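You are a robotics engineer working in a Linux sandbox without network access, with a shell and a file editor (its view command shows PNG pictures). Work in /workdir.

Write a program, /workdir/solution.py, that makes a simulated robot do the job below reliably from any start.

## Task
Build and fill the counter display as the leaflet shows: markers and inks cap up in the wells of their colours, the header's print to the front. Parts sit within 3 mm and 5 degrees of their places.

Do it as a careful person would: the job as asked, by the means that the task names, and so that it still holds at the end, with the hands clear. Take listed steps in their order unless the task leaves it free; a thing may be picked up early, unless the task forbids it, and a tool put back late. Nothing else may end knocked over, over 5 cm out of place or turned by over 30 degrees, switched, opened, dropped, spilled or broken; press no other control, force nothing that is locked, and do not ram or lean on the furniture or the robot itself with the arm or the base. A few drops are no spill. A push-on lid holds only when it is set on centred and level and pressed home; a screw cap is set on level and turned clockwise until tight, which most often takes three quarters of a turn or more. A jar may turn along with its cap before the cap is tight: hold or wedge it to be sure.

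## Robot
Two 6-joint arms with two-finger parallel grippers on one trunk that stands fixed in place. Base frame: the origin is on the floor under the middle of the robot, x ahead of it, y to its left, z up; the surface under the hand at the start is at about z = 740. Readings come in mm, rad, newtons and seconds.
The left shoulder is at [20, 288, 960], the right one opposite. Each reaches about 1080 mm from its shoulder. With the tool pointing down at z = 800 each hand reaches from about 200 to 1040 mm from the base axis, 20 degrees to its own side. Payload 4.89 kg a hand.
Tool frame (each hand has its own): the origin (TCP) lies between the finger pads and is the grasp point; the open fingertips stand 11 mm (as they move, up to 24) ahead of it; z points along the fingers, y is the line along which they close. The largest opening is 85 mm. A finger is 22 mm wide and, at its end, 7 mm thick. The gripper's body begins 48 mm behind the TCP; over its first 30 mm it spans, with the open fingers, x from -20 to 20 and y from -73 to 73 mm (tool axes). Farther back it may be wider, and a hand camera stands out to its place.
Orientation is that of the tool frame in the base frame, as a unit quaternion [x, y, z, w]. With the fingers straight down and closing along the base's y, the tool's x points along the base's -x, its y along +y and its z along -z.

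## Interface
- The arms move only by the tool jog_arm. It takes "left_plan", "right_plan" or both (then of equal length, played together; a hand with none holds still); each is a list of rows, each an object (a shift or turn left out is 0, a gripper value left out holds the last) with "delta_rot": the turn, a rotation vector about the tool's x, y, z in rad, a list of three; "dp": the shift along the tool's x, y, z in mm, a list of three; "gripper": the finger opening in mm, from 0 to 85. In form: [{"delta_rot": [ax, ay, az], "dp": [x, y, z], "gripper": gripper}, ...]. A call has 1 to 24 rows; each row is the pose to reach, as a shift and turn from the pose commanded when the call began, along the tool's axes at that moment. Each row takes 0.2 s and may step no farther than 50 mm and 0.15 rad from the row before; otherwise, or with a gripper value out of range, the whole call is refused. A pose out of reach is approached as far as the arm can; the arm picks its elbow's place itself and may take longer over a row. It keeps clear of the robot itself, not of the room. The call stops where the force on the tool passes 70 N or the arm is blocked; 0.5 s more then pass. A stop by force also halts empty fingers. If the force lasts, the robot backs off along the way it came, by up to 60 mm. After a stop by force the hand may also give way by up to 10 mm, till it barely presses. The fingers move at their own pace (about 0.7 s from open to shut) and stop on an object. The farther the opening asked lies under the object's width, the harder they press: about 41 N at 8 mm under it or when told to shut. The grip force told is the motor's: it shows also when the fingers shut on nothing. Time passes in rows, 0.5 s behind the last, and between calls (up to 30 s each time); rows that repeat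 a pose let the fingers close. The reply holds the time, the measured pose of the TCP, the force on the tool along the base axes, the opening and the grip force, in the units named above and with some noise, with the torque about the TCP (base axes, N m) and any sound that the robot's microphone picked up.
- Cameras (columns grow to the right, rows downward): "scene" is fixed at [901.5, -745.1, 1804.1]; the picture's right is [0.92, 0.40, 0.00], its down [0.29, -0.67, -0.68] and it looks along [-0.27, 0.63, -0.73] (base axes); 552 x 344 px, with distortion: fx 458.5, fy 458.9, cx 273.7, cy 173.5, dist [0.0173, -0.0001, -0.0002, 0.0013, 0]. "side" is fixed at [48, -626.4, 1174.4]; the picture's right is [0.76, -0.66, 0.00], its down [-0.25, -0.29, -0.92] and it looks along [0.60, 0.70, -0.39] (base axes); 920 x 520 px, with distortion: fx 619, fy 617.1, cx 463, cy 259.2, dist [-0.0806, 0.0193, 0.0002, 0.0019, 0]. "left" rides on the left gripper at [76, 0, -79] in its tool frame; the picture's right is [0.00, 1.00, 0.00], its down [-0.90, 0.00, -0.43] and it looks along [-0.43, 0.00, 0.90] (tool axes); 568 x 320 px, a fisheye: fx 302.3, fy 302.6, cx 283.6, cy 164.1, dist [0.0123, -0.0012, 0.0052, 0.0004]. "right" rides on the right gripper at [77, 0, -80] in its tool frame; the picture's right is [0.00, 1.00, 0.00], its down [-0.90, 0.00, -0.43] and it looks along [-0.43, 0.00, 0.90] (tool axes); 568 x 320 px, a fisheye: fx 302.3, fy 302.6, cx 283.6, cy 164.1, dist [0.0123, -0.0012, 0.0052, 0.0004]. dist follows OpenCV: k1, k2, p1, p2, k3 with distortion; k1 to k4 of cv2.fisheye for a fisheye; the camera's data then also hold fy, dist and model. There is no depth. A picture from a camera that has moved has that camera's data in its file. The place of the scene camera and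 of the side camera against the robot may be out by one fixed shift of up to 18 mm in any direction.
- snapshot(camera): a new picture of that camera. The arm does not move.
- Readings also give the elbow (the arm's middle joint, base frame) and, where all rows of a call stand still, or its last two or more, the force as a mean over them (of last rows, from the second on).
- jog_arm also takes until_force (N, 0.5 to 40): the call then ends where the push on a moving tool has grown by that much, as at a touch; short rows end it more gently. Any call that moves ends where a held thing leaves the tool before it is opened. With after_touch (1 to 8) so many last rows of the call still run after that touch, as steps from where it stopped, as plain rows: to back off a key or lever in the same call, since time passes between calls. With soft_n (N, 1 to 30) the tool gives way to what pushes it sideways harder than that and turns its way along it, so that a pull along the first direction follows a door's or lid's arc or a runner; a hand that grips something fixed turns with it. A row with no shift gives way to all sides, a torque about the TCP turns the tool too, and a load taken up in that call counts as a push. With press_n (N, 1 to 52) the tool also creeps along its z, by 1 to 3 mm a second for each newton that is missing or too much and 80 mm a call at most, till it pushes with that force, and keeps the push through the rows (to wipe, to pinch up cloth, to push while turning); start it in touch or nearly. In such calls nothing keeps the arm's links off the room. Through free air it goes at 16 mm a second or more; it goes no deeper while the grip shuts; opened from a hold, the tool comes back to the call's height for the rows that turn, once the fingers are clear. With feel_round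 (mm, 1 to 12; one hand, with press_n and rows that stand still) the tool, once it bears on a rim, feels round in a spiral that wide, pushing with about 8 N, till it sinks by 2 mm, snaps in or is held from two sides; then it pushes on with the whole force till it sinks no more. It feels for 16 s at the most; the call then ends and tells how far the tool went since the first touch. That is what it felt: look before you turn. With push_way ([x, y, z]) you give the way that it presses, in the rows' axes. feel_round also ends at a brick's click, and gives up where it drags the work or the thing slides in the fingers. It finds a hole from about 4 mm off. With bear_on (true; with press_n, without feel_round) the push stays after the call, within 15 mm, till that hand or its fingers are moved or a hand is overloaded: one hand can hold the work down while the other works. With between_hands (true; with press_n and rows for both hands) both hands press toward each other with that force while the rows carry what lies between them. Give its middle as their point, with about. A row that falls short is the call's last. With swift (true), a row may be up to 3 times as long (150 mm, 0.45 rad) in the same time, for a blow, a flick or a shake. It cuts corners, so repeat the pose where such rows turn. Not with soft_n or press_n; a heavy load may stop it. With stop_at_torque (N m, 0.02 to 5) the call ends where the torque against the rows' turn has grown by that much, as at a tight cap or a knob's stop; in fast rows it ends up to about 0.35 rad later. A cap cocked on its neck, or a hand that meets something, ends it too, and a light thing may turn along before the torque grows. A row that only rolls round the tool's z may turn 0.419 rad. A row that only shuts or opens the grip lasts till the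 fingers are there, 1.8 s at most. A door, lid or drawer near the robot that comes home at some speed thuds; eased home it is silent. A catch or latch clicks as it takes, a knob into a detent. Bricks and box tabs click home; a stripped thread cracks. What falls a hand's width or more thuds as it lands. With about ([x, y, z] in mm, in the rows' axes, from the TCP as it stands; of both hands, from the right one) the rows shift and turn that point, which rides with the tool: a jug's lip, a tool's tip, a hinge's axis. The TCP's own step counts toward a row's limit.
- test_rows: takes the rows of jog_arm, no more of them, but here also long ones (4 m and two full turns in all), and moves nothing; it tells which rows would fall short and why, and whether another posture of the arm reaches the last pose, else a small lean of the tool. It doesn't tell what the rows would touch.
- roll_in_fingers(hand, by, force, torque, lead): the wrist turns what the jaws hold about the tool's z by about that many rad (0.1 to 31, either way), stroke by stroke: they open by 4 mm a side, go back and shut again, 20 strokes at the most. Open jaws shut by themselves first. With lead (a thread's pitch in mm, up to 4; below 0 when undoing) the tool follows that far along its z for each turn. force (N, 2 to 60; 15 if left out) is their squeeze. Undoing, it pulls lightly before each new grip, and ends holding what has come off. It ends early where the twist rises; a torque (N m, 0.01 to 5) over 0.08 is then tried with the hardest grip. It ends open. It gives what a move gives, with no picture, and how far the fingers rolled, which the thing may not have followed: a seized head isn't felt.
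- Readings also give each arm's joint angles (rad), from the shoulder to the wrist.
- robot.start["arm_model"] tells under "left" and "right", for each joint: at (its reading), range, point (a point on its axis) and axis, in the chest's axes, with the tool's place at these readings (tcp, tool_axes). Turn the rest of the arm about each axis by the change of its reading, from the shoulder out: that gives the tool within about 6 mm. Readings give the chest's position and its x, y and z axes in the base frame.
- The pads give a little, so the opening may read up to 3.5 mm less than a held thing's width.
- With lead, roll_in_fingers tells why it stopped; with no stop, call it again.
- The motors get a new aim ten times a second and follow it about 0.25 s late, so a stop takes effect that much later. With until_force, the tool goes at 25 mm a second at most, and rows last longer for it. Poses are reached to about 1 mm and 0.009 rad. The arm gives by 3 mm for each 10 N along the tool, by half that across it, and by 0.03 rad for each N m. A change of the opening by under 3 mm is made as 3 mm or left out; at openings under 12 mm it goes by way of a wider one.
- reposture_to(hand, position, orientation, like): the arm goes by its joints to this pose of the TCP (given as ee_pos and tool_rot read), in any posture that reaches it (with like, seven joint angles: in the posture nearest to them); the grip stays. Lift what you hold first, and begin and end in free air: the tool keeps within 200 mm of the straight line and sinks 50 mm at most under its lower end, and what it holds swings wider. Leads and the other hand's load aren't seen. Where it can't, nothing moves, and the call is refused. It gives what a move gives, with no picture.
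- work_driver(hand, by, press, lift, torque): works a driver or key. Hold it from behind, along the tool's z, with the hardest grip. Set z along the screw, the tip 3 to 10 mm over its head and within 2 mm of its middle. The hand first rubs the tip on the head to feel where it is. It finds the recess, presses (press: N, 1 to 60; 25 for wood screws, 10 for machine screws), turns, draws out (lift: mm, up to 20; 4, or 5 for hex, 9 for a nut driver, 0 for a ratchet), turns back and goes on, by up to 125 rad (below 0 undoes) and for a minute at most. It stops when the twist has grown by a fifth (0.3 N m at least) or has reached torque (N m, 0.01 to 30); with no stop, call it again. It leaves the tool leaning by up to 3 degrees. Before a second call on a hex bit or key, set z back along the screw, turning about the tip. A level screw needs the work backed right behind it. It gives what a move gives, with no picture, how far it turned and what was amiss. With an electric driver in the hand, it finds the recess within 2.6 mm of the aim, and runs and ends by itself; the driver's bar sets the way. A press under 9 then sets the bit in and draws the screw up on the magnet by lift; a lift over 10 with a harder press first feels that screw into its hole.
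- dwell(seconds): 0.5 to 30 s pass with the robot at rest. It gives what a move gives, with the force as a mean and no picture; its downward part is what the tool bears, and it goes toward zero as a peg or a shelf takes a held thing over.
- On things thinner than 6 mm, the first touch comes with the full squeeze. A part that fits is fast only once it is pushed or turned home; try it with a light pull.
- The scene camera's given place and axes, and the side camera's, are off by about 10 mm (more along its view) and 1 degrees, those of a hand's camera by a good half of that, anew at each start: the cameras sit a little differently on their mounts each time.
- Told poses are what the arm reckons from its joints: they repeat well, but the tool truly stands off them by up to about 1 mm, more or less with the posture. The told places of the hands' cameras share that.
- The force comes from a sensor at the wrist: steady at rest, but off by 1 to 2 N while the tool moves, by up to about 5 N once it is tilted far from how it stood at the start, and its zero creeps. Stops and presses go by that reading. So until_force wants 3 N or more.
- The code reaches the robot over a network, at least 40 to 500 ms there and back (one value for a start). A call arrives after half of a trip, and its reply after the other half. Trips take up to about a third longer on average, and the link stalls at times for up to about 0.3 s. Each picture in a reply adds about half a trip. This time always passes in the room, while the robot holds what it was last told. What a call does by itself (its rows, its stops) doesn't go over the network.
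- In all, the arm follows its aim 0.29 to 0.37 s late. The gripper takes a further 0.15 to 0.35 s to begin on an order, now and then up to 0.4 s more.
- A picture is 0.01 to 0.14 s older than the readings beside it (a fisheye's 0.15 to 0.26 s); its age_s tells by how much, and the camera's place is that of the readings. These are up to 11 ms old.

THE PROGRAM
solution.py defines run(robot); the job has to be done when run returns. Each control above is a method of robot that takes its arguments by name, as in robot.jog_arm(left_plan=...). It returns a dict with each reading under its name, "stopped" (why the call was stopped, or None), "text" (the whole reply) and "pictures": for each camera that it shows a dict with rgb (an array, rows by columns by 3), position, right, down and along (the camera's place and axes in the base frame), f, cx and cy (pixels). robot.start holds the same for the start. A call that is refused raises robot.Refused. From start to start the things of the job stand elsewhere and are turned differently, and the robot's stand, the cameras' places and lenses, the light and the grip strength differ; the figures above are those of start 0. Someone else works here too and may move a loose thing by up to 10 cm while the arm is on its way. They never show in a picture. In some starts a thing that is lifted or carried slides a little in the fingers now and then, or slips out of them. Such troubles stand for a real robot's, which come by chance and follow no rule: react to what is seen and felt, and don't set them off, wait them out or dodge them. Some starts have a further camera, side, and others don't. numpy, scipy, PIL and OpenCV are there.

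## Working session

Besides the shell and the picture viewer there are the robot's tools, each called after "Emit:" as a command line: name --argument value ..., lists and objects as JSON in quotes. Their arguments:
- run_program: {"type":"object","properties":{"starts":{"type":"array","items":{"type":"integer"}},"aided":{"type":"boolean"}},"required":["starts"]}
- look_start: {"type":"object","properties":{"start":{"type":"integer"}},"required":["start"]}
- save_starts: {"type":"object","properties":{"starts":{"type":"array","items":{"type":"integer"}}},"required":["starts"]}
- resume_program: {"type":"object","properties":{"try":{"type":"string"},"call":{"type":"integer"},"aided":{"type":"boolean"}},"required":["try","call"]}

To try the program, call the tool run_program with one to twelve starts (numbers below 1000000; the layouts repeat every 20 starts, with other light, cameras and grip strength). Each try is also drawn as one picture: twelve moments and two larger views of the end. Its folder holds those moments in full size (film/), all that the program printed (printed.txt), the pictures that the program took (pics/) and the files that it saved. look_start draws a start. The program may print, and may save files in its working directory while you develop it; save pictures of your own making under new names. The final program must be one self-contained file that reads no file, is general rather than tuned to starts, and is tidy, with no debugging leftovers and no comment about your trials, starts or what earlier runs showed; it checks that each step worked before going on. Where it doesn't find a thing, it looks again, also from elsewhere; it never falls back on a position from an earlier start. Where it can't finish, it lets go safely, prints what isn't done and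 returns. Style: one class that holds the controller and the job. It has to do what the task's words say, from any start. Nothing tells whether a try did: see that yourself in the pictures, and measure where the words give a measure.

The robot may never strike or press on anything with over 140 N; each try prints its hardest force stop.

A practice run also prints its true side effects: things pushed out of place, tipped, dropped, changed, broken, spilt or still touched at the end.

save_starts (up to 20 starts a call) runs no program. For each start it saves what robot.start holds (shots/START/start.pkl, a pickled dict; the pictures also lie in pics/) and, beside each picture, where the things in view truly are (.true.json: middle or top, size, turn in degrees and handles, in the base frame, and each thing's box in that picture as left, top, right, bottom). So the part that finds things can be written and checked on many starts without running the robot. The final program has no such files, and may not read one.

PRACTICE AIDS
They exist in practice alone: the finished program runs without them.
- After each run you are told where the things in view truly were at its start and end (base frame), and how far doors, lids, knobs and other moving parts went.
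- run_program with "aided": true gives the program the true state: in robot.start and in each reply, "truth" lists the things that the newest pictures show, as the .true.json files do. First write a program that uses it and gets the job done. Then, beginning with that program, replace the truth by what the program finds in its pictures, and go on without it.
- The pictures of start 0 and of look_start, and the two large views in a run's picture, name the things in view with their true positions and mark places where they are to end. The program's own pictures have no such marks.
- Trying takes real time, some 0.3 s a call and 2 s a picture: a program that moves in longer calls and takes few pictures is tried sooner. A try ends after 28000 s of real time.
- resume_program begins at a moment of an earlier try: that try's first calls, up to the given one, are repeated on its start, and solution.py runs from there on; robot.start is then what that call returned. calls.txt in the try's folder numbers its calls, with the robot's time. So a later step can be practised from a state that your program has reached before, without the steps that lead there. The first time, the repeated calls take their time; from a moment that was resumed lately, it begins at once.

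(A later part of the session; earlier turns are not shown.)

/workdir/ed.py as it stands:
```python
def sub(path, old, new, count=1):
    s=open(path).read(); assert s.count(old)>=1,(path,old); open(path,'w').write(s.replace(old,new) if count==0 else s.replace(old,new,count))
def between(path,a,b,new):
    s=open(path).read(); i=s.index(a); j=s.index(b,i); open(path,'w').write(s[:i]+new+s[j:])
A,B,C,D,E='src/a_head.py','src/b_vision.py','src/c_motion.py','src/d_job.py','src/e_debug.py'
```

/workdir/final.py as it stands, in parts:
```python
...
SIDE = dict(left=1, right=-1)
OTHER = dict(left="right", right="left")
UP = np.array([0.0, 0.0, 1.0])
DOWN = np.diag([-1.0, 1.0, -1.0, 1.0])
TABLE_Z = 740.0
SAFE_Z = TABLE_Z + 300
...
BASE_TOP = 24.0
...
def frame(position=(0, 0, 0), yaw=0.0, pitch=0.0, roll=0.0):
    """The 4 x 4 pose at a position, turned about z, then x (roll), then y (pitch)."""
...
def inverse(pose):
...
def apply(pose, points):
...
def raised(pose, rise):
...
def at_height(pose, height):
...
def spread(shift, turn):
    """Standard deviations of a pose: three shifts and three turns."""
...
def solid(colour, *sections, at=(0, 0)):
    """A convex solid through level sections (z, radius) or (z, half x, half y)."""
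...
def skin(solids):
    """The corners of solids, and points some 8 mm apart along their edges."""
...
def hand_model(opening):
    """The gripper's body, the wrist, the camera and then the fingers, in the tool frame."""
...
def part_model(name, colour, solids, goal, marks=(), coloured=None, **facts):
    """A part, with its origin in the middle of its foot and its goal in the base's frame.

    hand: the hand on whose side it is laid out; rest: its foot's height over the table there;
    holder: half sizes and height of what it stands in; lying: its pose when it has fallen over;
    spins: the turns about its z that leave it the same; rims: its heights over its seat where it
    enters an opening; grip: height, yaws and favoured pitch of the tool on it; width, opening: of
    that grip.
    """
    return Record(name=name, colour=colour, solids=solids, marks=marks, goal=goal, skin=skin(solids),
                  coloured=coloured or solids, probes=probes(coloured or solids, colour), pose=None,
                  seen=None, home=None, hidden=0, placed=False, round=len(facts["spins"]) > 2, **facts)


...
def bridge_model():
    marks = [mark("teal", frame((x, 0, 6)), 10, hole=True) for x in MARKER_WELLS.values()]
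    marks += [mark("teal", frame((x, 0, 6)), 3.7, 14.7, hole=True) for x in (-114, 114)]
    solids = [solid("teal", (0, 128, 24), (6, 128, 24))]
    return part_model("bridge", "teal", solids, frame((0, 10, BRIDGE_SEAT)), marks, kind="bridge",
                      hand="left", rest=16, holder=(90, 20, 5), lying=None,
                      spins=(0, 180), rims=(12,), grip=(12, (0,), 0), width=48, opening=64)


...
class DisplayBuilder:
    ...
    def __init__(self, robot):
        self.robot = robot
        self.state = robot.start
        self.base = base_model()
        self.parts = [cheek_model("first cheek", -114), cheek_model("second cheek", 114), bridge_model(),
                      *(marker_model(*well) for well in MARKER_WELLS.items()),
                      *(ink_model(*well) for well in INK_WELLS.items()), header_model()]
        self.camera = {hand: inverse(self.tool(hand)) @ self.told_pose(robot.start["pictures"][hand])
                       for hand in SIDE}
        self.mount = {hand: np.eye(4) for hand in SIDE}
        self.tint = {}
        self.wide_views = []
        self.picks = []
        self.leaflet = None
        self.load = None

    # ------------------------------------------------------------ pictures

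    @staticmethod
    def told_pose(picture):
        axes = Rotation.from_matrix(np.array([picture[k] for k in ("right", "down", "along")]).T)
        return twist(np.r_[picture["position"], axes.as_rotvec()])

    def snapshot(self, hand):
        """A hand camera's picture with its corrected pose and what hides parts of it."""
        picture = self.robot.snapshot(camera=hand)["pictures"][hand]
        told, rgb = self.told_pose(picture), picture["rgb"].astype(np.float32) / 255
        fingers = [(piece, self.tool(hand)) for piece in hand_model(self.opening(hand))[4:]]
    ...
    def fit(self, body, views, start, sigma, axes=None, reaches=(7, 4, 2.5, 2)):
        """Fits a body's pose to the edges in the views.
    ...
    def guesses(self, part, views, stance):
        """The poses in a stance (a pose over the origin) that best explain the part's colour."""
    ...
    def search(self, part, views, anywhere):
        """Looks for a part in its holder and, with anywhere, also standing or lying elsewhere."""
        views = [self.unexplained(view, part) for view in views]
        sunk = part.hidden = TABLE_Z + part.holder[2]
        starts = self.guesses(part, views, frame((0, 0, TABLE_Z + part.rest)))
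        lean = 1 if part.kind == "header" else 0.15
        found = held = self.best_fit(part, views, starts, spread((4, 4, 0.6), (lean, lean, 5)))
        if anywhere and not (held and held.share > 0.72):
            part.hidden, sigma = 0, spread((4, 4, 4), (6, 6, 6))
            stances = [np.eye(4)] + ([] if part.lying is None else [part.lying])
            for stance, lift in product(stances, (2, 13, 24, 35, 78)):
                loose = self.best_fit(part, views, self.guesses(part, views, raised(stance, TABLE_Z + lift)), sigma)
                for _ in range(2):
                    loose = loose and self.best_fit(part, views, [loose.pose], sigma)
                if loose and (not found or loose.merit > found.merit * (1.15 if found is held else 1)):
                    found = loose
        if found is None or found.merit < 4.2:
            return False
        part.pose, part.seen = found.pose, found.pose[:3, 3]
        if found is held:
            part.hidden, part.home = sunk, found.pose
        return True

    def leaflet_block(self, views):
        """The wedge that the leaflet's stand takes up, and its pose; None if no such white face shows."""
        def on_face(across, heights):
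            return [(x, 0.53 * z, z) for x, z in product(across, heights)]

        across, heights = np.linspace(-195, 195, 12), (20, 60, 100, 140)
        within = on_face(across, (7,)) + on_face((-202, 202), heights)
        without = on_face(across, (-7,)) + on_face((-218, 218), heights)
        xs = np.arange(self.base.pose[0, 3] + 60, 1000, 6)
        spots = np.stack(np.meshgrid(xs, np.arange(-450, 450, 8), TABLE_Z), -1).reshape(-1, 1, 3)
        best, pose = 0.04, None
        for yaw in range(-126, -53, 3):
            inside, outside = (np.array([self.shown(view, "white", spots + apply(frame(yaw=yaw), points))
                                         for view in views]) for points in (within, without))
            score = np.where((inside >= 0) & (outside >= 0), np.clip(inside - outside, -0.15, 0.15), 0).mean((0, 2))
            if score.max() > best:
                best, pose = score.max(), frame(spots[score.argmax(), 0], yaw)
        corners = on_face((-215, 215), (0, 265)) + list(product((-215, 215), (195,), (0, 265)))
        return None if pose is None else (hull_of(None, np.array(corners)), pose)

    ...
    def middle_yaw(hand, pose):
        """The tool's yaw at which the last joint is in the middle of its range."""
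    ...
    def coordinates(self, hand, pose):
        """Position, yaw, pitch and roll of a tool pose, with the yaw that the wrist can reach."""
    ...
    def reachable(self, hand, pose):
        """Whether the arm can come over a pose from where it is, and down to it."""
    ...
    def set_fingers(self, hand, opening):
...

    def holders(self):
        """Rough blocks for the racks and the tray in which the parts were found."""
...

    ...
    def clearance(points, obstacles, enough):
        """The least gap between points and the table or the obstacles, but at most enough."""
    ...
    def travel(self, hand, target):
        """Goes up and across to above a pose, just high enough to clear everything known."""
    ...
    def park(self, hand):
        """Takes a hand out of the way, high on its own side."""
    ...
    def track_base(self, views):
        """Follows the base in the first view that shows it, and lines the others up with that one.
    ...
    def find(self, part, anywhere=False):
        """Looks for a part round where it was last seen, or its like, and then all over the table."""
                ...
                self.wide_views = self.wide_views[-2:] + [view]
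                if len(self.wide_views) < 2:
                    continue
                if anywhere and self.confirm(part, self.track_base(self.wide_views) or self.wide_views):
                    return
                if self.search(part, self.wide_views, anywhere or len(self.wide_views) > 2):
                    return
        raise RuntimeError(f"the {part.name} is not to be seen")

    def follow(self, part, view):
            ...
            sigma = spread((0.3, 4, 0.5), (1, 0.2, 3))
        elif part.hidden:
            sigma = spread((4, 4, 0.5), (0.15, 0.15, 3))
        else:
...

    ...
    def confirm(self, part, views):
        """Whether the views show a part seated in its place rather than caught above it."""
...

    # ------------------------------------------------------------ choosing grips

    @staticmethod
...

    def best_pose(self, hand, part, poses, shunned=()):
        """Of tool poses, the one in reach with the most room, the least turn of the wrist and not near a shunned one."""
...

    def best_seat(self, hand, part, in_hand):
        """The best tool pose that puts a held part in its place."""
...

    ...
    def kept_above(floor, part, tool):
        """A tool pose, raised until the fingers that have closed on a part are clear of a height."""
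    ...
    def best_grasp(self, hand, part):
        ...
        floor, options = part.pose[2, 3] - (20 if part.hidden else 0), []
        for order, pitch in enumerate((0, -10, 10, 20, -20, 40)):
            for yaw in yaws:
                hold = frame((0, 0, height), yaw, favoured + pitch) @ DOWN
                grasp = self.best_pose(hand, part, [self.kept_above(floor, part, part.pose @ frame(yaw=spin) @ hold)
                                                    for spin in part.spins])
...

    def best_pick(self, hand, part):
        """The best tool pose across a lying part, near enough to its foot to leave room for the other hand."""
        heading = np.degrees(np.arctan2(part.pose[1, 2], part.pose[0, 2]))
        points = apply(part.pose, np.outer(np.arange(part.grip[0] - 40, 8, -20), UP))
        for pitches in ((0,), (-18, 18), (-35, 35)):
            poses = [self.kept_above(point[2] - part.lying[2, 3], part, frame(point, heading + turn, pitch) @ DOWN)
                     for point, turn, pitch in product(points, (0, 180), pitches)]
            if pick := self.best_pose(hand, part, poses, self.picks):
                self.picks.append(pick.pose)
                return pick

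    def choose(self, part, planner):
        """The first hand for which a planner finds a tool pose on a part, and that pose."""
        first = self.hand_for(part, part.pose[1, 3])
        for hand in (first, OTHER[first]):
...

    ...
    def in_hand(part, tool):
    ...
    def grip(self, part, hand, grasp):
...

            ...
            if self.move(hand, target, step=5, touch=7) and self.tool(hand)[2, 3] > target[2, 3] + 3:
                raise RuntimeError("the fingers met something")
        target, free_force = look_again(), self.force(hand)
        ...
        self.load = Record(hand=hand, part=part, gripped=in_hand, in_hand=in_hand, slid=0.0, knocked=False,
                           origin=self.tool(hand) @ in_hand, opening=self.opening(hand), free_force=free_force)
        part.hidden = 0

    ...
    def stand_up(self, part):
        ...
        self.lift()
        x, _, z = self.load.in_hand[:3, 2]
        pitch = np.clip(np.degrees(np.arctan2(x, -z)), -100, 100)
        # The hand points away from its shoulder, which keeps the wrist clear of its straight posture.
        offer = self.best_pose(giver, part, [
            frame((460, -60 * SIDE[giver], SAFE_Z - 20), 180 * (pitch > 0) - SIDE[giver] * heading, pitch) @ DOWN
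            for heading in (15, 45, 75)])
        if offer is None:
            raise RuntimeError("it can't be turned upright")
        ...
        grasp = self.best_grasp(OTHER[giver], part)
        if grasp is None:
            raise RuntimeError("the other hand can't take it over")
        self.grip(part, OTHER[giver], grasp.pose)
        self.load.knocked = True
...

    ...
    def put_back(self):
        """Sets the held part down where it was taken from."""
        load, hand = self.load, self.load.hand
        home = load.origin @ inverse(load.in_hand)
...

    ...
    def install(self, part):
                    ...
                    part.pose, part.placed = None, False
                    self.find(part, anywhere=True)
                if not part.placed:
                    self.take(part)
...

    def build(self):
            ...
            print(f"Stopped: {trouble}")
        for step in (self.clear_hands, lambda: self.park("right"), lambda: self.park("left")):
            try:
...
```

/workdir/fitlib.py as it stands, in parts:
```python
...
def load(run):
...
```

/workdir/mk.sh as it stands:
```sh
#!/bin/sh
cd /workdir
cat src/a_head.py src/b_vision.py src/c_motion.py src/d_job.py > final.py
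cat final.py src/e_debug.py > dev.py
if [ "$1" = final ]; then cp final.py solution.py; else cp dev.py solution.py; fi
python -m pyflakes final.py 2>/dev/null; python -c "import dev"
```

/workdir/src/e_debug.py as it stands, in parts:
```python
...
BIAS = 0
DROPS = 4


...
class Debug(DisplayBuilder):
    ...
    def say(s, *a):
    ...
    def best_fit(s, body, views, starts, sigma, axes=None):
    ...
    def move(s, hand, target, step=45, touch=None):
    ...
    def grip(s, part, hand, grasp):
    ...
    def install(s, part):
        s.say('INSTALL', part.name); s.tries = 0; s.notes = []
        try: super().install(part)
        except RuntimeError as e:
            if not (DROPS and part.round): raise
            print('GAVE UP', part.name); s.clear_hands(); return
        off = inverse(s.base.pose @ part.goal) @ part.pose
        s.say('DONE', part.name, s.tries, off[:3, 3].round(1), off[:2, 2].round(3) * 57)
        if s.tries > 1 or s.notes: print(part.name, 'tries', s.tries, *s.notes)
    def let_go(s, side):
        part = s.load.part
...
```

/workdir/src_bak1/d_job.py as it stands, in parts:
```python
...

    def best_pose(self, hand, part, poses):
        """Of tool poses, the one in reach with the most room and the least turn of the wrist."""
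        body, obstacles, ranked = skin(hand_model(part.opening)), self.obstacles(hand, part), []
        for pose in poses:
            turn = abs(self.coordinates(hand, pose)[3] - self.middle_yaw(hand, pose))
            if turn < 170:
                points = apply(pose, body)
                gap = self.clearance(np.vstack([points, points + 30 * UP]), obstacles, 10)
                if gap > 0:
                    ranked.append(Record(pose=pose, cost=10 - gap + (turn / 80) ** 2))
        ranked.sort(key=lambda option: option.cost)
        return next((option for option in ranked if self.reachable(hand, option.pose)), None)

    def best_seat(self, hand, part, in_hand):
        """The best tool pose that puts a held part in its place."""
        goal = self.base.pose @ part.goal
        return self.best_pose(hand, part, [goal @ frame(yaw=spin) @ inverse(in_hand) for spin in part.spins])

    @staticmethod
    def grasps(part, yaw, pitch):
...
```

```bash
cd /workdir && cat tc.py; echo -----; cat tc2.py; echo ----; cat tl.py; echo ----; cat rep.py; echo; cat pmm.py
```

```text
"""Checks confirm() on the recorded views."""
from fitlib import *
import glob
from multiprocessing import Pool
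def work(run):
    d,F=load(run); seen=set(); out=[]
    for f in F:
        if f['who']!='confirm' or f['n'] in seen or f['name']=='header': continue
        seen.add(f['n']); p,V=setup(d,f); d.lines=[]; p.placed=False; ok=d.confirm(p,V)
        L=[l.split(p.name)[1].split() for l in d.lines]
        sh=[float(l[1]) if l[0]!='NONE' else 0 for l in L]
        if not ok or sh[0]<0.6 or sh[0]-sh[1]<0.1: out.append((run[4:],f['n'],p.name,ok,[' '.join(l) for l in L]))
    return out
if __name__=='__main__':
    runs=[p.split('/')[1] for p in sorted(glob.glob('runs/01[4-9]*/fits.pkl'))]
    for r in sum(Pool(2).map(work,runs),[]): print(*r)
-----
"""Share and colour fill of the seated hypothesis, for parts that are in place and parts that are not."""
from fitlib import *
import glob
from multiprocessing import Pool
def work(run):
    d,F=load(run); seen=set(); out=[]
    for f in F:
        if f['who']!='confirm' or f['n'] in seen: continue
        seen.add(f['n']); p0,V=setup(d,f); wide=max(f['idx'])-min(f['idx'])>0 and np.linalg.norm((V[0].pose-V[1].pose)[:2,3])>20
        for p in (d.parts if wide else [p0]):
            if p.kind=='header' and p is not p0: continue
            p0,V=setup(d,f); p.hidden=0; goal=d.base.pose@p.goal; t=d.truth_of(p,goal)
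            c=apply(goal,(p.skin.min(0)+p.skin.max(0))/2); true=bool(t and np.linalg.norm(c-t['centre'])<6)
            if not true and f['placed'][d.parts.index(p)]: continue
            r=DisplayBuilder.best_fit(d,p,V,[goal],spread((0.8,0.8,3),(1.5,1.5,0.7)))
            P=apply(goal,p.probes[0]); P=P[P[:,2]>TABLE_Z+BASE_TOP+4]
            fill=d.filled(V,p.colour,P).mean()
            out.append((run[4:],f['n'],p.name,wide,true,r.share if r else 0,r.count if r else 0,fill))
    return out
if __name__=='__main__':
    runs=[p.split('/')[1] for p in sorted(glob.glob('runs/01[4-9]*/fits.pkl'))]
    R=sum(Pool(2).map(work,runs),[]); pickle.dump(R,open('tc2.pkl','wb'))
    for name in sorted({r[2] for r in R}):
        s=name.ljust(14)
        for wide,true in ((0,1),(1,1),(1,0)):
            Q=np.array([r[5:] for r in R if r[2]==name and r[3]==wide and r[4]==true])
            if len(Q): s+=f" | w{wide}t{true} n{len(Q)} sh{np.percentile(Q[:,0],[0,10,50] if true else [50,90,100])} fill{np.percentile(Q[:,2],[0,10,50] if true else [50,90,100])}"
        print(s)
----
"""Offline check of the loose search and of the pick on recorded views: tl.py RUN call name"""
from fitlib import *
import time
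class Yes:
    def __init__(s,r): s.r=r; s.log=r.log; s.truth=r.truth; s.L=r.L
    def test_rows(s,**k): return dict(text='every row is in reach')
ims=[]
for a in sys.argv[1:]:
    run,n=a.split(':'); d,F=load(run); f=[f for f in F if f['n']==int(n) and f['who']=='confirm'][0]; p,V=setup(d,f); p.placed=False; d.lines=[]
    t=time.time(); ok=d.search(p,V,True); print(a,p.name,ok,len(V),d.true_of(p,p.pose) if ok else '',round(time.time()-t))
    if ok:
        ims.append(draw(d,V[-1],[(p,p.pose)],1)); d.robot=Yes(d.robot); t=time.time()
        o=d.best_pick(d.hand_for(p,p.pose[1,3]),p) if p.pose[2,2]<.8 else None
        print('   pick',o and (d.coordinates('right',o.pose).round(),round(o.cost,1)),round(time.time()-t))
tile(ims,2)
----
"""Replays a recorded try through the present code: rep.py RUN [stop-call]; returns the builder."""
import sys,pickle,cv2,numpy as np
import dev
from dev import *
np.set_printoptions(suppress=True,linewidth=170,precision=2)
class End(BaseException): pass
def unpack(r):
    r=dict(r); r['pictures']={k:dict(p,rgb=cv2.imdecode(p['rgb'],1)) for k,p in r['pictures'].items()}; return r
class Replay:
    class Refused(Exception): pass
    def __init__(s,run,stop=10**9):
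        s.L=pickle.load(open(f'runs/{run}/log.pkl','rb')); s.start=unpack(s.L[0][2]); s.log=[0]; s.truth=[]; s.stop=stop
    def __getattr__(s,name):
        def call(**kw):
            i=len(s.log)
            if i>=min(s.stop,len(s.L)) or s.L[i][0]!=name: print('replay ends at',i,name); raise End
            s.log.append(0); r=unpack(s.L[i][2]); s.truth=r.get('truth',s.truth); return r
        return call
def replay(run,stop=10**9):
    d=Debug(Replay(run,stop)); d.lines=[]
    try: d.build()
    except End: pass
    return d
def view_at(d,i):
    L=d.robot.L; j=max(k for k in range(i) if 'time_s' in L[k][2] and 'left_ee_pos' in L[k][2]); d.state=L[j][2]; d.robot.log=[0]*i; d.robot.stop=10**9
    return d.snapshot(L[i][1]['camera'])
def draw(s,v,items,sc=2,crop=None):
    im=cv2.resize((v.rgb*255).astype(np.uint8),None,fx=sc,fy=sc,interpolation=cv2.INTER_CUBIC)
    for b,pose in items:
        P,T,O,C=s.contour(b,pose,v)
        if not len(P): continue
        R=pose[:3,:3].T
        n,e,f=s.match_edges(v,apply(pose,P),T@R,O@R,C,2); q=s.project(v,apply(pose,P))
        for a,ok in zip(q,f&(abs(((q-e)*n).sum(1))<.9)): cv2.circle(im,tuple(np.round((a+.5)*sc-.5).astype(int)),1,(0,255,0) if ok else (255,0,255),-1)
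    im=im[::-1,::-1,::-1]
    if crop: im=im[crop[1]*sc:crop[3]*sc,crop[0]*sc:crop[2]*sc]
    return im.copy()
if __name__=='__main__':
    d=replay(sys.argv[1],*map(int,sys.argv[2:])); print('\n'.join(l for l in d.lines if 'base' not in l))
    if d.leaflet: print('leaflet',(d.leaflet[1]@frame((0,96,0)))[:2,3],yaw_of(d.leaflet[1]))

"""pmm.py cols scale run:idx ...: snapshots from several runs; with +: base contour overlay omitted."""
import sys,pickle,cv2,numpy as np
cols=int(sys.argv[1]); sc=float(sys.argv[2]); ims=[]; C={}
for a in sys.argv[3:]:
    r,n=a.split(':')
    L=C.setdefault(r,None) or pickle.load(open(f'runs/{r}/log.pkl','rb')); C[r]=L
    for n in n.split(','):
        i=max(i for i,e in enumerate(L) if e[0]=='snapshot' and i<int(n))
        (h,p),=L[i][2]['pictures'].items(); im=cv2.imdecode(p['rgb'],1)[::-1,::-1,::-1]
        im=cv2.resize(im,(int(568*sc),int(320*sc)),interpolation=cv2.INTER_CUBIC if sc>1 else cv2.INTER_AREA)
        cv2.putText(im,f"{r[4:]} {i+1} {h}",(5,im.shape[0]-8),0,0.5,(0,255,255),1); ims.append(im)
while len(ims)%cols: ims.append(ims[0]*0)
cv2.imwrite('m.png',np.vstack([np.hstack(ims[i:i+cols]) for i in range(0,len(ims),cols)]))
```

```bash
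cd /workdir && cat fitlib.py; cat snapfit.py; grep -n -E "DROP|grasp|CLEAR|search|follow|touch" runs/016_start116/trace.txt | sed -n '/DROP/,$p' | head -50 | cut -c1-150; grep -n -E "DROP|grasp|CLEAR|search|follow|touch" runs/016_start129/trace.txt | sed -n '/DROP/,$p' | head -14 | cut -c1-150
```

```text
from rep import *
def load(run):
    F=pickle.load(open(f'runs/{run}/fits.pkl','rb')); d=Debug(Replay(run)); return d,F
def setup(d,f):
    d.tint=f['tint']; d.mount=dict(f['mount']); d.base.pose=f['base']
    for p,q,a,h in zip(d.parts,f['poses'],f['placed'],f['hiddens']): p.pose=q; p.placed=a; p.hidden=h
    for p,h in zip(d.parts,f.get('homes',[])): p.home=h
    d.leaflet=f.get('leaflet') and (hull_of(None,f['leaflet'][0]),f['leaflet'][1])
    p=d.base if f['name']=='base' else [p for p in d.parts if p.name==f['name']][0]; V=[]
    for i,P in zip(f['idx'],f['poses_v']):
        v=view_at(d,i); v.pose=P; V.append(v)
    d.load=f['load'] and Record(**dict(f['load'],part=[p for p in d.parts if p.name==f['load']['part']][0]))
    d.robot.truth=f['truth']; return p,V
def tile(ims,cols):
    while len(ims)%cols: ims.append(ims[0]*0)
    cv2.imwrite('m.png',np.vstack([np.hstack(ims[i:i+cols]) for i in range(0,len(ims),cols)]))
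def show(run,ns,cols=4,sc=2,crop=(164,0,404,250),which='result',base=False):
    d,F=load(run); ims=[]
    for n in ns:
        f=[f for f in F if f['n']==n and (f['name']=='base')==base][0]; p,V=setup(d,f); pose=f[which] if f[which] is not None else f['start']
        im=draw(d,V[-1],[(p,pose)],sc,crop); cv2.putText(im,f"{n} {f['who']}",(5,im.shape[0]-8),0,0.6,(0,255,255),2); ims.append(im)
    tile(ims,cols)
if __name__=='__main__': show(sys.argv[1],list(map(int,sys.argv[2:])))
"""Replays a try with the code it ran and stores every near fit (view, scene, start) for offline tuning."""
import sys,pickle,copy,importlib.util,cv2,numpy as np
run=sys.argv[1]
spec=importlib.util.spec_from_file_location('dev',f'runs/{run}/solution.py'); m=importlib.util.module_from_spec(spec); sys.modules['dev']=m; spec.loader.exec_module(m)
import rep
out=[]
def common(s,views):
    return dict(n=len(s.robot.log),base=s.base.pose,poses=[p.pose for p in s.parts],placed=[p.placed for p in s.parts],homes=[getattr(p,'home',None) if hasattr(p,'home') else (p.block and p.block[1]) for p in s.parts],leaflet=s.leaflet and (s.leaflet[0].corners,s.leaflet[1]),hiddens=[p.hidden for p in s.parts],tint=dict(s.tint),mount=dict(s.mount),truth=s.robot.truth,poses_v=[v.pose for v in views],hands=[v.hand for v in views],idx=[v.idx for v in views],
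       load=s.load and dict(vars(s.load),part=s.load.part.name))
def snapshot(s,hand):
    i=len(s.robot.log); v=m.DisplayBuilder.snapshot(s,hand); v.idx=i; return v
def best_fit(s,body,views,starts,sigma,axes=None):
    who=sys._getframe(1).f_code.co_name; c=common(s,views)
    r=m.DisplayBuilder.best_fit(s,body,views,starts,sigma,axes)
    if who!='search' and len(starts)<8:
        out.append(dict(c,who=who,name=body.name,hidden=body.hidden,start=starts[0],result=r and r.pose,axes=axes,sigma=sigma))
    return r
def fit_base(s,view,start,sigma):
    who=sys._getframe(1).f_code.co_name; c=common(s,[view])
    r=m.DisplayBuilder.fit_base(s,view,start,sigma)
    out.append(dict(c,who=who,name='base',start=start,result=r.pose,share=r.share,sigma=sigma)); return r
m.Debug.best_fit=best_fit; m.Debug.fit_base=fit_base; m.Debug.snapshot=snapshot
if run.startswith('015'):
    def init(s,robot):
        m.DisplayBuilder.__init__(s,robot); g=np.random.default_rng(int(robot.start['pictures']['left']['rgb'].sum()))
        s.drops={s.parts[i].name:(g.choice(['lift','lift','mid']),g.uniform()) for i in g.choice(12,4,replace=False)}
    m.Debug.__init__=init
d=rep.replay(run); pickle.dump(out,open(f'runs/{run}/fits.pkl','wb')); print(run,len(out))
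85:[166 252s] DROP mid [408. 250. 991.]
86:[169 258s] CLEAR
90:[182 273s]    search bridge 20 0.49 284 err [-3.3  3.1 16. ] tilt 0.0/0
91:[182 273s]    search bridge 20 0.9 508 err [ 0.7 -1.1 -0.8] tilt 1.2/0
92:[182 273s]    search bridge 1 0.89 505 err [ 0.9 -1.2 -1.3] tilt 1.6/0
93:[182 273s]    search bridge 1 0.9 506 err [ 1.  -1.2 -1.4] tilt 1.7/0
94:[182 273s]    search bridge 20 0.69 385 err [-1.3 -0.5  6.3] tilt 7.7/0
95:[182 273s]    search bridge 1 0.82 455 err [ 1.1 -1.1  2. ] tilt 9.2/0
96:[182 273s]    search bridge 1 0.86 474 err [ 1.7 -1.4  0.5] tilt 9.2/0
97:[182 273s]    search bridge 20 0.47 277 err [-4.7  3.2 19.3] tilt 5.5/0
98:[182 273s]    search bridge 1 0.55 316 err [-3.2  1.9 14.5] tilt 6.8/0
99:[182 273s]    search bridge 1 0.64 359 err [-1.6  0.3  9.1] tilt 7.9/0
100:[184 273s]   grasp left [442. 229. 763.  73.   0.  -2.]
101:[188 297s]    follow bridge 1 0.92 761 err [ 1.  -1.  -1.3] tilt 1.7/0
102:[192 312s]    follow bridge 1 0.94 1030 err [ 0.4 -0.5 -0.5] tilt 1.4/0
103:[194 316s]   touch [-0.4  0.1 10. ] [0.5, -0.2, 1.5] 
104:[194 316s] CLEAR
108:[207 333s]    search bridge 20 0.94 547 err [ 0.6 -1.  -0.9] tilt 1.1/0
109:[207 333s]    search bridge 1 0.95 560 err [ 0.7 -1.1 -1.4] tilt 1.6/0
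110:[207 333s]    search bridge 1 0.96 562 err [ 0.7 -1.1 -1.5] tilt 1.9/0
111:[207 333s]    search bridge 20 0.6 353 err [-1.2 -0.   7.9] tilt 5.6/0
112:[207 333s]    search bridge 1 0.85 489 err [ 0.4 -0.9  2.7] tilt 9.0/0
113:[207 333s]    search bridge 1 0.87 500 err [ 1.  -1.1  1.1] tilt 9.3/0
114:[209 333s]   grasp left [441. 229. 763.  73.   0.  -2.]
115:[213 351s]    follow bridge 1 0.96 816 err [ 0.7 -1.  -1.4] tilt 1.9/0
116:[217 366s]    follow bridge 1 0.91 1006 err [ 0.4 -0.5 -0.6] tilt 1.5/0
117:[218 368s]   touch [ 0.  -0.3 10.3] [-0.6, 0.0, 1.7] 
118:[218 368s] CLEAR
122:[231 386s]    search bridge 20 0.42 257 err [-2.2  2.3 15.9] tilt 0.0/0
123:[231 386s]    search bridge 20 0.93 546 err [ 0.6 -1.2 -0.6] tilt 1.2/0
124:[231 386s]    search bridge 1 0.95 557 err [ 0.8 -1.2 -1.1] tilt 1.8/0
125:[231 386s]    search bridge 1 0.95 560 err [ 0.8 -1.2 -1.2] tilt 2.1/0
126:[231 386s]    search bridge 20 0.68 399 err [-0.6 -0.4  6.6] tilt 7.4/0
127:[231 386s]    search bridge 1 0.83 480 err [ 0.7 -1.2  2.5] tilt 9.5/0
128:[231 386s]    search bridge 1 0.86 495 err [ 1.1 -1.3  1.3] tilt 9.4/0
129:[231 386s]    search bridge 20 0.43 259 err [-3.8  1.6 19.2] tilt 6.6/0
130:[231 386s]    search bridge 1 0.53 316 err [-2.8  0.5 14.3] tilt 6.6/0
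131:[231 386s]    search bridge 1 0.6 351 err [-1.3 -0.   9.4] tilt 6.9/0
132:[233 386s]   grasp left [442. 229. 764.  73.   0.  -2.]
133:[237 407s]    follow bridge 1 0.97 826 err [ 0.9 -1.1 -1.2] tilt 2.0/0
134:[241 421s]    follow bridge 1 0.88 979 err [ 0.2 -0.5 -0.3] tilt 1.7/0
135:[243 425s]   touch [-0.1  0.1 10.5] [-0.2, 0.9, 1.3] 
136:[243 425s] CLEAR
140:[256 443s]    search bridge 20 0.9 527 err [ 0.3 -1.1 -0.8] tilt 1.1/0
141:[256 443s]    search bridge 1 0.94 551 err [ 0.6 -1.2 -1.5] tilt 1.9/0
142:[256 443s]    search bridge 1 0.95 556 err [ 0.6 -1.2 -1.6] tilt 2.2/0
143:[256 443s]    search bridge 20 0.6 353 err [-1. -0.  7.] tilt 4.8/0
144:[256 443s]    search bridge 1 0.85 494 err [ 0.4 -1.1  2.3] tilt 8.4/0
145:[256 443s]    search bridge 1 0.86 495 err [ 0.9 -1.3  0.7] tilt 9.0/0
146:[258 443s]   grasp left [441. 229. 764.  73.   0.  -2.]
85:[159 225s] DROP mid [395. 193. 886.]
86:[162 232s] CLEAR
90:[175 246s]    search bridge 17 0.98 587 err [-2.1  0.3 -0.4] tilt 0.4/0
91:[175 246s]    search bridge 1 0.98 588 err [-2.1  0.2 -0.8] tilt 1.0/0
92:[175 246s]    search bridge 1 0.98 588 err [-2.1  0.2 -0.9] tilt 1.5/0
93:[175 246s]    search bridge 18 0.89 539 err [-3.5  0.5  4.5] tilt 1.8/0
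94:[175 246s]    search bridge 1 0.98 586 err [-2.4  0.3  0.3] tilt 1.0/0
95:[175 246s]    search bridge 1 0.98 586 err [-2.1  0.2 -0.6] tilt 0.3/0
96:[175 246s]    search bridge 20 0.44 270 err [-9.3  0.7 20.7] tilt 6.1/0
97:[175 246s]    search bridge 1 0.48 293 err [-7.6  0.6 16.7] tilt 5.2/0
98:[175 246s]    search bridge 1 0.63 386 err [-5.6  0.5 10.8] tilt 3.8/0
99:[175 246s]    search bridge 20 0.47 305 err [-4.3  2.4 29.4] tilt 12.8/0
100:[175 246s]    search bridge 1 0.51 332 err [-4.8  2.2 27.7] tilt 14.9/0
101:[175 246s]    search bridge 1 0.51 331 err [-4.7  2.1 26.5] tilt 14.5/0
```

```bash
cd /workdir && python pmm.py 2 1.2 016_start116:182,192 016_start129:175,171
```

```text
(no output)
```

View /workdir/m.png

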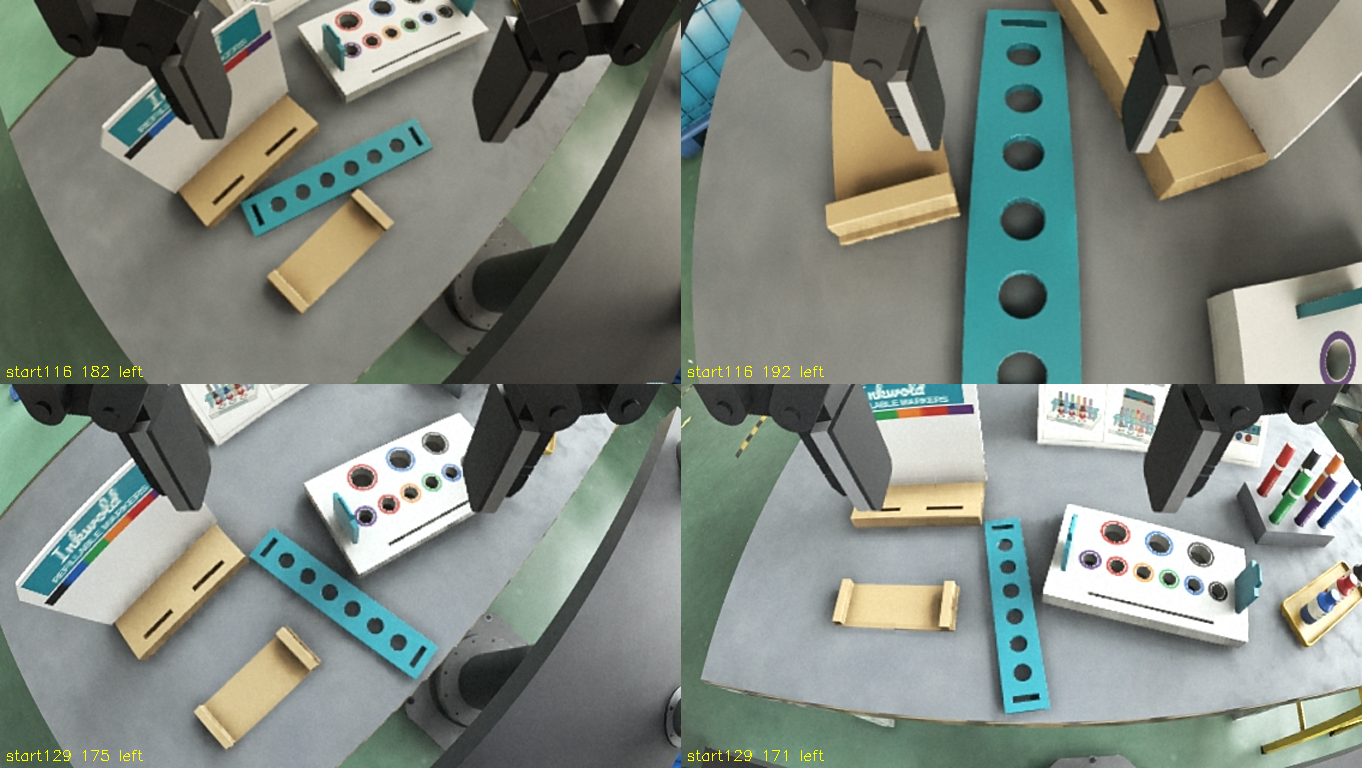

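```bash
cd /workdir && cp -r src src_bak2 && python - <<'E'
from ed import *
# --- search
between(B,'        if anywhere and not (held and held.share > 0.72):','    def leaflet_block','''        if anywhere and not (held and held.share > 0.72):
            part.hidden = 0
            loose = self.search_loose(part, views)
            if loose and (not held or loose.merit > 1.15 * held.merit):
                found = loose
        if found is None or found.merit < 4.2:
            return False
        part.pose, part.seen, part.flat = found.pose, found.pose[:3, 3], found is held or found.flat
        if found is held:
            part.hidden, part.home = sunk, found.pose
        return True

    def search_loose(self, part, views):
        """The best fit of a part outside its holder. One flat on the table or on the base is favoured."""
        fits, stances = [], [np.eye(4)] + ([] if part.lying is None else [part.lying])
        for stance, lift in product(stances, (0, 12, BASE_TOP, 35, 78)):
            starts = self.guesses(part, views, raised(stance, TABLE_Z + lift))
            for flat in {False, lift in (0, BASE_TOP)}:
                sigma = spread((4, 4, 0.6), (0.2, 0.2, 6)) if flat else spread((4, 4, 4), (6, 6, 6))
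                found = self.best_fit(part, views, starts, sigma)
                for _ in range(2):
                    found = found and self.best_fit(part, views, [found.pose], sigma)
                if found:
                    fits.append(Record(**vars(found), flat=flat))
        return max(fits, key=lambda fit: fit.merit * (1.1 if fit.flat else 1), default=None)

''')
sub(A,'seen=None, home=None, hidden=0, placed=False, round=len(facts["spins"]) > 2, **facts)','seen=None, home=None, hidden=0, flat=True, placed=False, round=len(facts["spins"]) > 2, **facts)')
sub(A,'self.picks = []','self.shunned = []')
sub(A,'holder=(90, 20, 5)','holder=(90, 30, 15)')
sub(D,'''        elif part.hidden:
            sigma = spread((4, 4, 0.5), (0.15, 0.15, 3))''','''        elif part.flat:
            sigma = spread((4, 4, 0.5), (0.15, 0.15, 3))''')
sub(D,'''                if len(self.wide_views) < 2:
                    continue
                if anywhere and self.confirm(part, self.track_base(self.wide_views) or self.wide_views):
                    return
                if self.search(part, self.wide_views, anywhere or len(self.wide_views) > 2):
                    return
''','''                count = len(self.wide_views)
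                if count > 1 and self.search(part, self.wide_views, anywhere or count > 2):
                    return
''')
# --- inspect
sub(D,'''    # ------------------------------------------------------------ choosing grips
''','''    def inspect(self, part):
        """Whether a part that has left the hand over its place is seated there after all."""
        hand, (height, yaws, pitch) = part.hand, part.grip
        if np.linalg.norm(part.seen[:2] - (self.base.pose @ part.goal)[:2, 3]) > 40:
            return False
        self.park(OTHER[hand])
        seat = self.best_seat(hand, part, inverse(frame((0, 0, height), yaws[0], pitch) @ DOWN))
        if seat is None:
            return False
        self.set_fingers(hand, part.opening)
        self.travel(hand, raised(seat.pose, 120))
        views = []
        for rise in (75, 45):
            self.move(hand, raised(seat.pose, rise), step=5, touch=7)
            views.append(self.snapshot(hand))
        self.move(hand, raised(seat.pose, 120), step=12)
        return self.confirm(part, self.track_base(views))

    # ------------------------------------------------------------ choosing grips
''')
sub(D,'''                    self.find(part, anywhere=True)
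''','''                    if not self.inspect(part):
                        self.find(part, anywhere=True)
''')
# --- grips
between(D,'    def best_pose(','    def best_seat','''    def best_pose(self, hand, part, poses):
        """Of tool poses, the one in reach with the most room and the least turn of the wrist.

        Poses like those that have failed before are shunned.
        """
        body, obstacles, holders = skin(hand_model(part.opening)), self.obstacles(hand, part), self.holders(part)
        ranked = []
        for pose in poses:
            turn = abs(self.coordinates(hand, pose)[3] - self.middle_yaw(hand, pose))
            points = np.vstack([apply(pose, body), apply(raised(pose, 30), body)])
            if turn < 170 and abs(pose[2, 1]) < 0.2 and (gap := self.clearance(points, obstacles, 10)) > 0:
                repeats = sum(np.linalg.norm((pose - other)[:3, 3]) < 8 and abs(pose[:3, 1] @ other[:3, 1]) > 0.9
                              for other in self.shunned)
                cost = 10 - self.clearance(points, holders, gap) + (turn / 80) ** 2 + 12 * repeats
                ranked.append(Record(pose=pose, cost=cost))
        ranked.sort(key=lambda option: option.cost)
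        return next((option for option in ranked if self.reachable(hand, option.pose)), None)

''')
between(C,'    def holders(self):','    @staticmethod\n    def clearance','''    def holders(self, taken=None):
        """Rough blocks for the racks and the tray in which the parts were found, but that of one to be taken out."""
        return [(solid(None, (0, *part.holder[:2]), (part.holder[2], *part.holder[:2])), at_height(part.home, TABLE_Z))
                for part in self.parts if part.home is not None and not (part is taken and part.hidden)]

''')
sub(D,'''        for order, pitch in enumerate((0, -10, 10, 20, -20, 40)):
            for yaw in yaws:
                hold = frame((0, 0, height), yaw, favoured + pitch) @ DOWN
''','''        shifts = (0, 45, -45, 85, -85) if part.kind == "bridge" else (0,)
        ways = [(shift, 0) for shift in shifts] + [(0, pitch) for pitch in (-10, 10, 20, -20, 40)]
        for order, (shift, pitch) in enumerate(ways):
            for yaw in yaws:
                hold = frame((shift, 0, height), yaw, favoured + pitch) @ DOWN
''')
between(D,'    def best_pick(','    def choose','''    def best_pick(self, hand, part):
        """The best tool pose across a lying part, near enough to its foot to leave room for the other hand.

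        The camera is on the side of the foot: only so can the wrist turn the part upright.
        """
        heading = np.degrees(np.arctan2(part.pose[1, 2], part.pose[0, 2]))
        points = apply(part.pose, np.outer(np.arange(part.grip[0] - 40, 8, -20), UP))
        for pitch in (0, 18, 35):
            poses = [self.kept_above(point[2] - part.lying[2, 3], part, frame(point, heading, pitch) @ DOWN)
                     for point in points]
            if pick := self.best_pose(hand, part, poses):
                return pick

''')
sub(D,'''                raise RuntimeError("the fingers met something")''','''                self.shunned.append(target)
                raise RuntimeError("the fingers met something")''')
between(D,'        x, _, z = self.load.in_hand[:3, 2]','        if offer is None:','''        x, _, z = self.load.in_hand[:3, 2]
        pitch, spot = max(-100, np.degrees(np.arctan2(x, -z))), (490, -70 * SIDE[giver], SAFE_Z + 30)
        # The hand points away from its shoulder, which keeps the wrist clear of its straight posture.
        offer = self.best_pose(giver, part, [frame(spot, -SIDE[giver] * heading, pitch) @ DOWN for heading in (35, 55)])
''')
sub(D,'''        if grasp is None:
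            raise RuntimeError("the other hand can't take it over")''','''        if grasp is None:
            self.shunned.append(pick)
            raise RuntimeError("the other hand can't take it over")''')
sub(D,'''        for step in (self.clear_hands, lambda: self.park("right"), lambda: self.park("left")):''','''        for step in (self.clear_hands, self.put_back, lambda: self.park("right"), lambda: self.park("left")):''')
sub(D,'''        """Sets the held part down where it was taken from."""
''','''        """Sets a held part down where it was taken from."""
        if self.load is None:
            return
''')
# dev: inspect test
sub(E,'DROPS = 4','DROPS = 4\nINSPECT = 1')
sub(E,'''        s.say('INSTALL', part.name); s.tries = 0; s.notes = []
''','''        s.say('INSTALL', part.name); s.tries = 0; s.notes = []
        if INSPECT: s.probe(part, 'empty')
''')
sub(E,'''        off = inverse(s.base.pose @ part.goal) @ part.pose
''','''        if INSPECT: s.probe(part, 'full')
        off = inverse(s.base.pose @ part.goal) @ part.pose
''')
sub(E,'''    def let_go(s, side):''','''    def probe(s, part, what):
        keep = dict(vars(part)); part.seen = (s.base.pose @ part.goal)[:3, 3]; part.placed = False
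        if what == 'full': part.pose = None
        base = s.base.pose; s.say('PROBE', what, part.name); r = s.inspect(part); s.say('PROBED', what, part.name, r); vars(part).update(keep)
    def let_go(s, side):''')
E
./mk.sh; grep -n "hidden" src/*.py | cut -c1-170
```

```text
src/a_head.py:190:                  pose=None, hidden=0)
src/a_head.py:204:                  seen=None, home=None, hidden=0, flat=True, placed=False, round=len(facts["spins"]) > 2, **facts)
src/b_vision.py:98:        keep = self.in_picture(view, self.project(view, world), 4) & (world[:, 2] > body.hidden)
src/b_vision.py:238:        values = np.concatenate([self.shown(view, body.colour, points[points[:, 2] > body.hidden]) for view in views])
src/b_vision.py:250:        core, shell = (points[points[:, 2] > part.hidden] - middle for points in (core, shell))
src/b_vision.py:274:        sunk = part.hidden = TABLE_Z + part.holder[2]
src/b_vision.py:279:            part.hidden = 0
src/b_vision.py:287:            part.hidden, part.home = sunk, found.pose
src/c_motion.py:98:                for part in self.parts if part.home is not None and not (part is taken and part.hidden)]
src/d_job.py:102:        views, middle = [view], apply(part.pose, (0, 0, 0 if part.hidden else part.grip[0] / 2))
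src/d_job.py:151:        part.hidden, goal = 0, self.base.pose @ part.goal
src/d_job.py:222:        floor, options = part.pose[2, 3] - (20 if part.hidden else 0), []
src/d_job.py:297:        part.hidden = 0
```

```bash
cd /workdir && python - <<'E'
from ed import *
sub(A,'holder=(90, 30, 15)','holder=(90, 30, 14)')
sub(D,'''free_force=free_force)
        part.hidden = 0''','''free_force=free_force)
        part.hidden, part.flat = 0, False''')
sub(E,"if INSPECT: s.probe(part, 'empty')","if INSPECT and part.name[:4] in ('blac', 'blue', 'firs', 'brid', 'head', 'purp'): s.probe(part, 'empty')")
sub(E,"if INSPECT: s.probe(part, 'full')","if INSPECT and part.name[:4] in ('blac', 'blue', 'firs', 'brid', 'head', 'purp'): s.probe(part, 'full')")
E
./mk.sh
```

```text
(no output)
```

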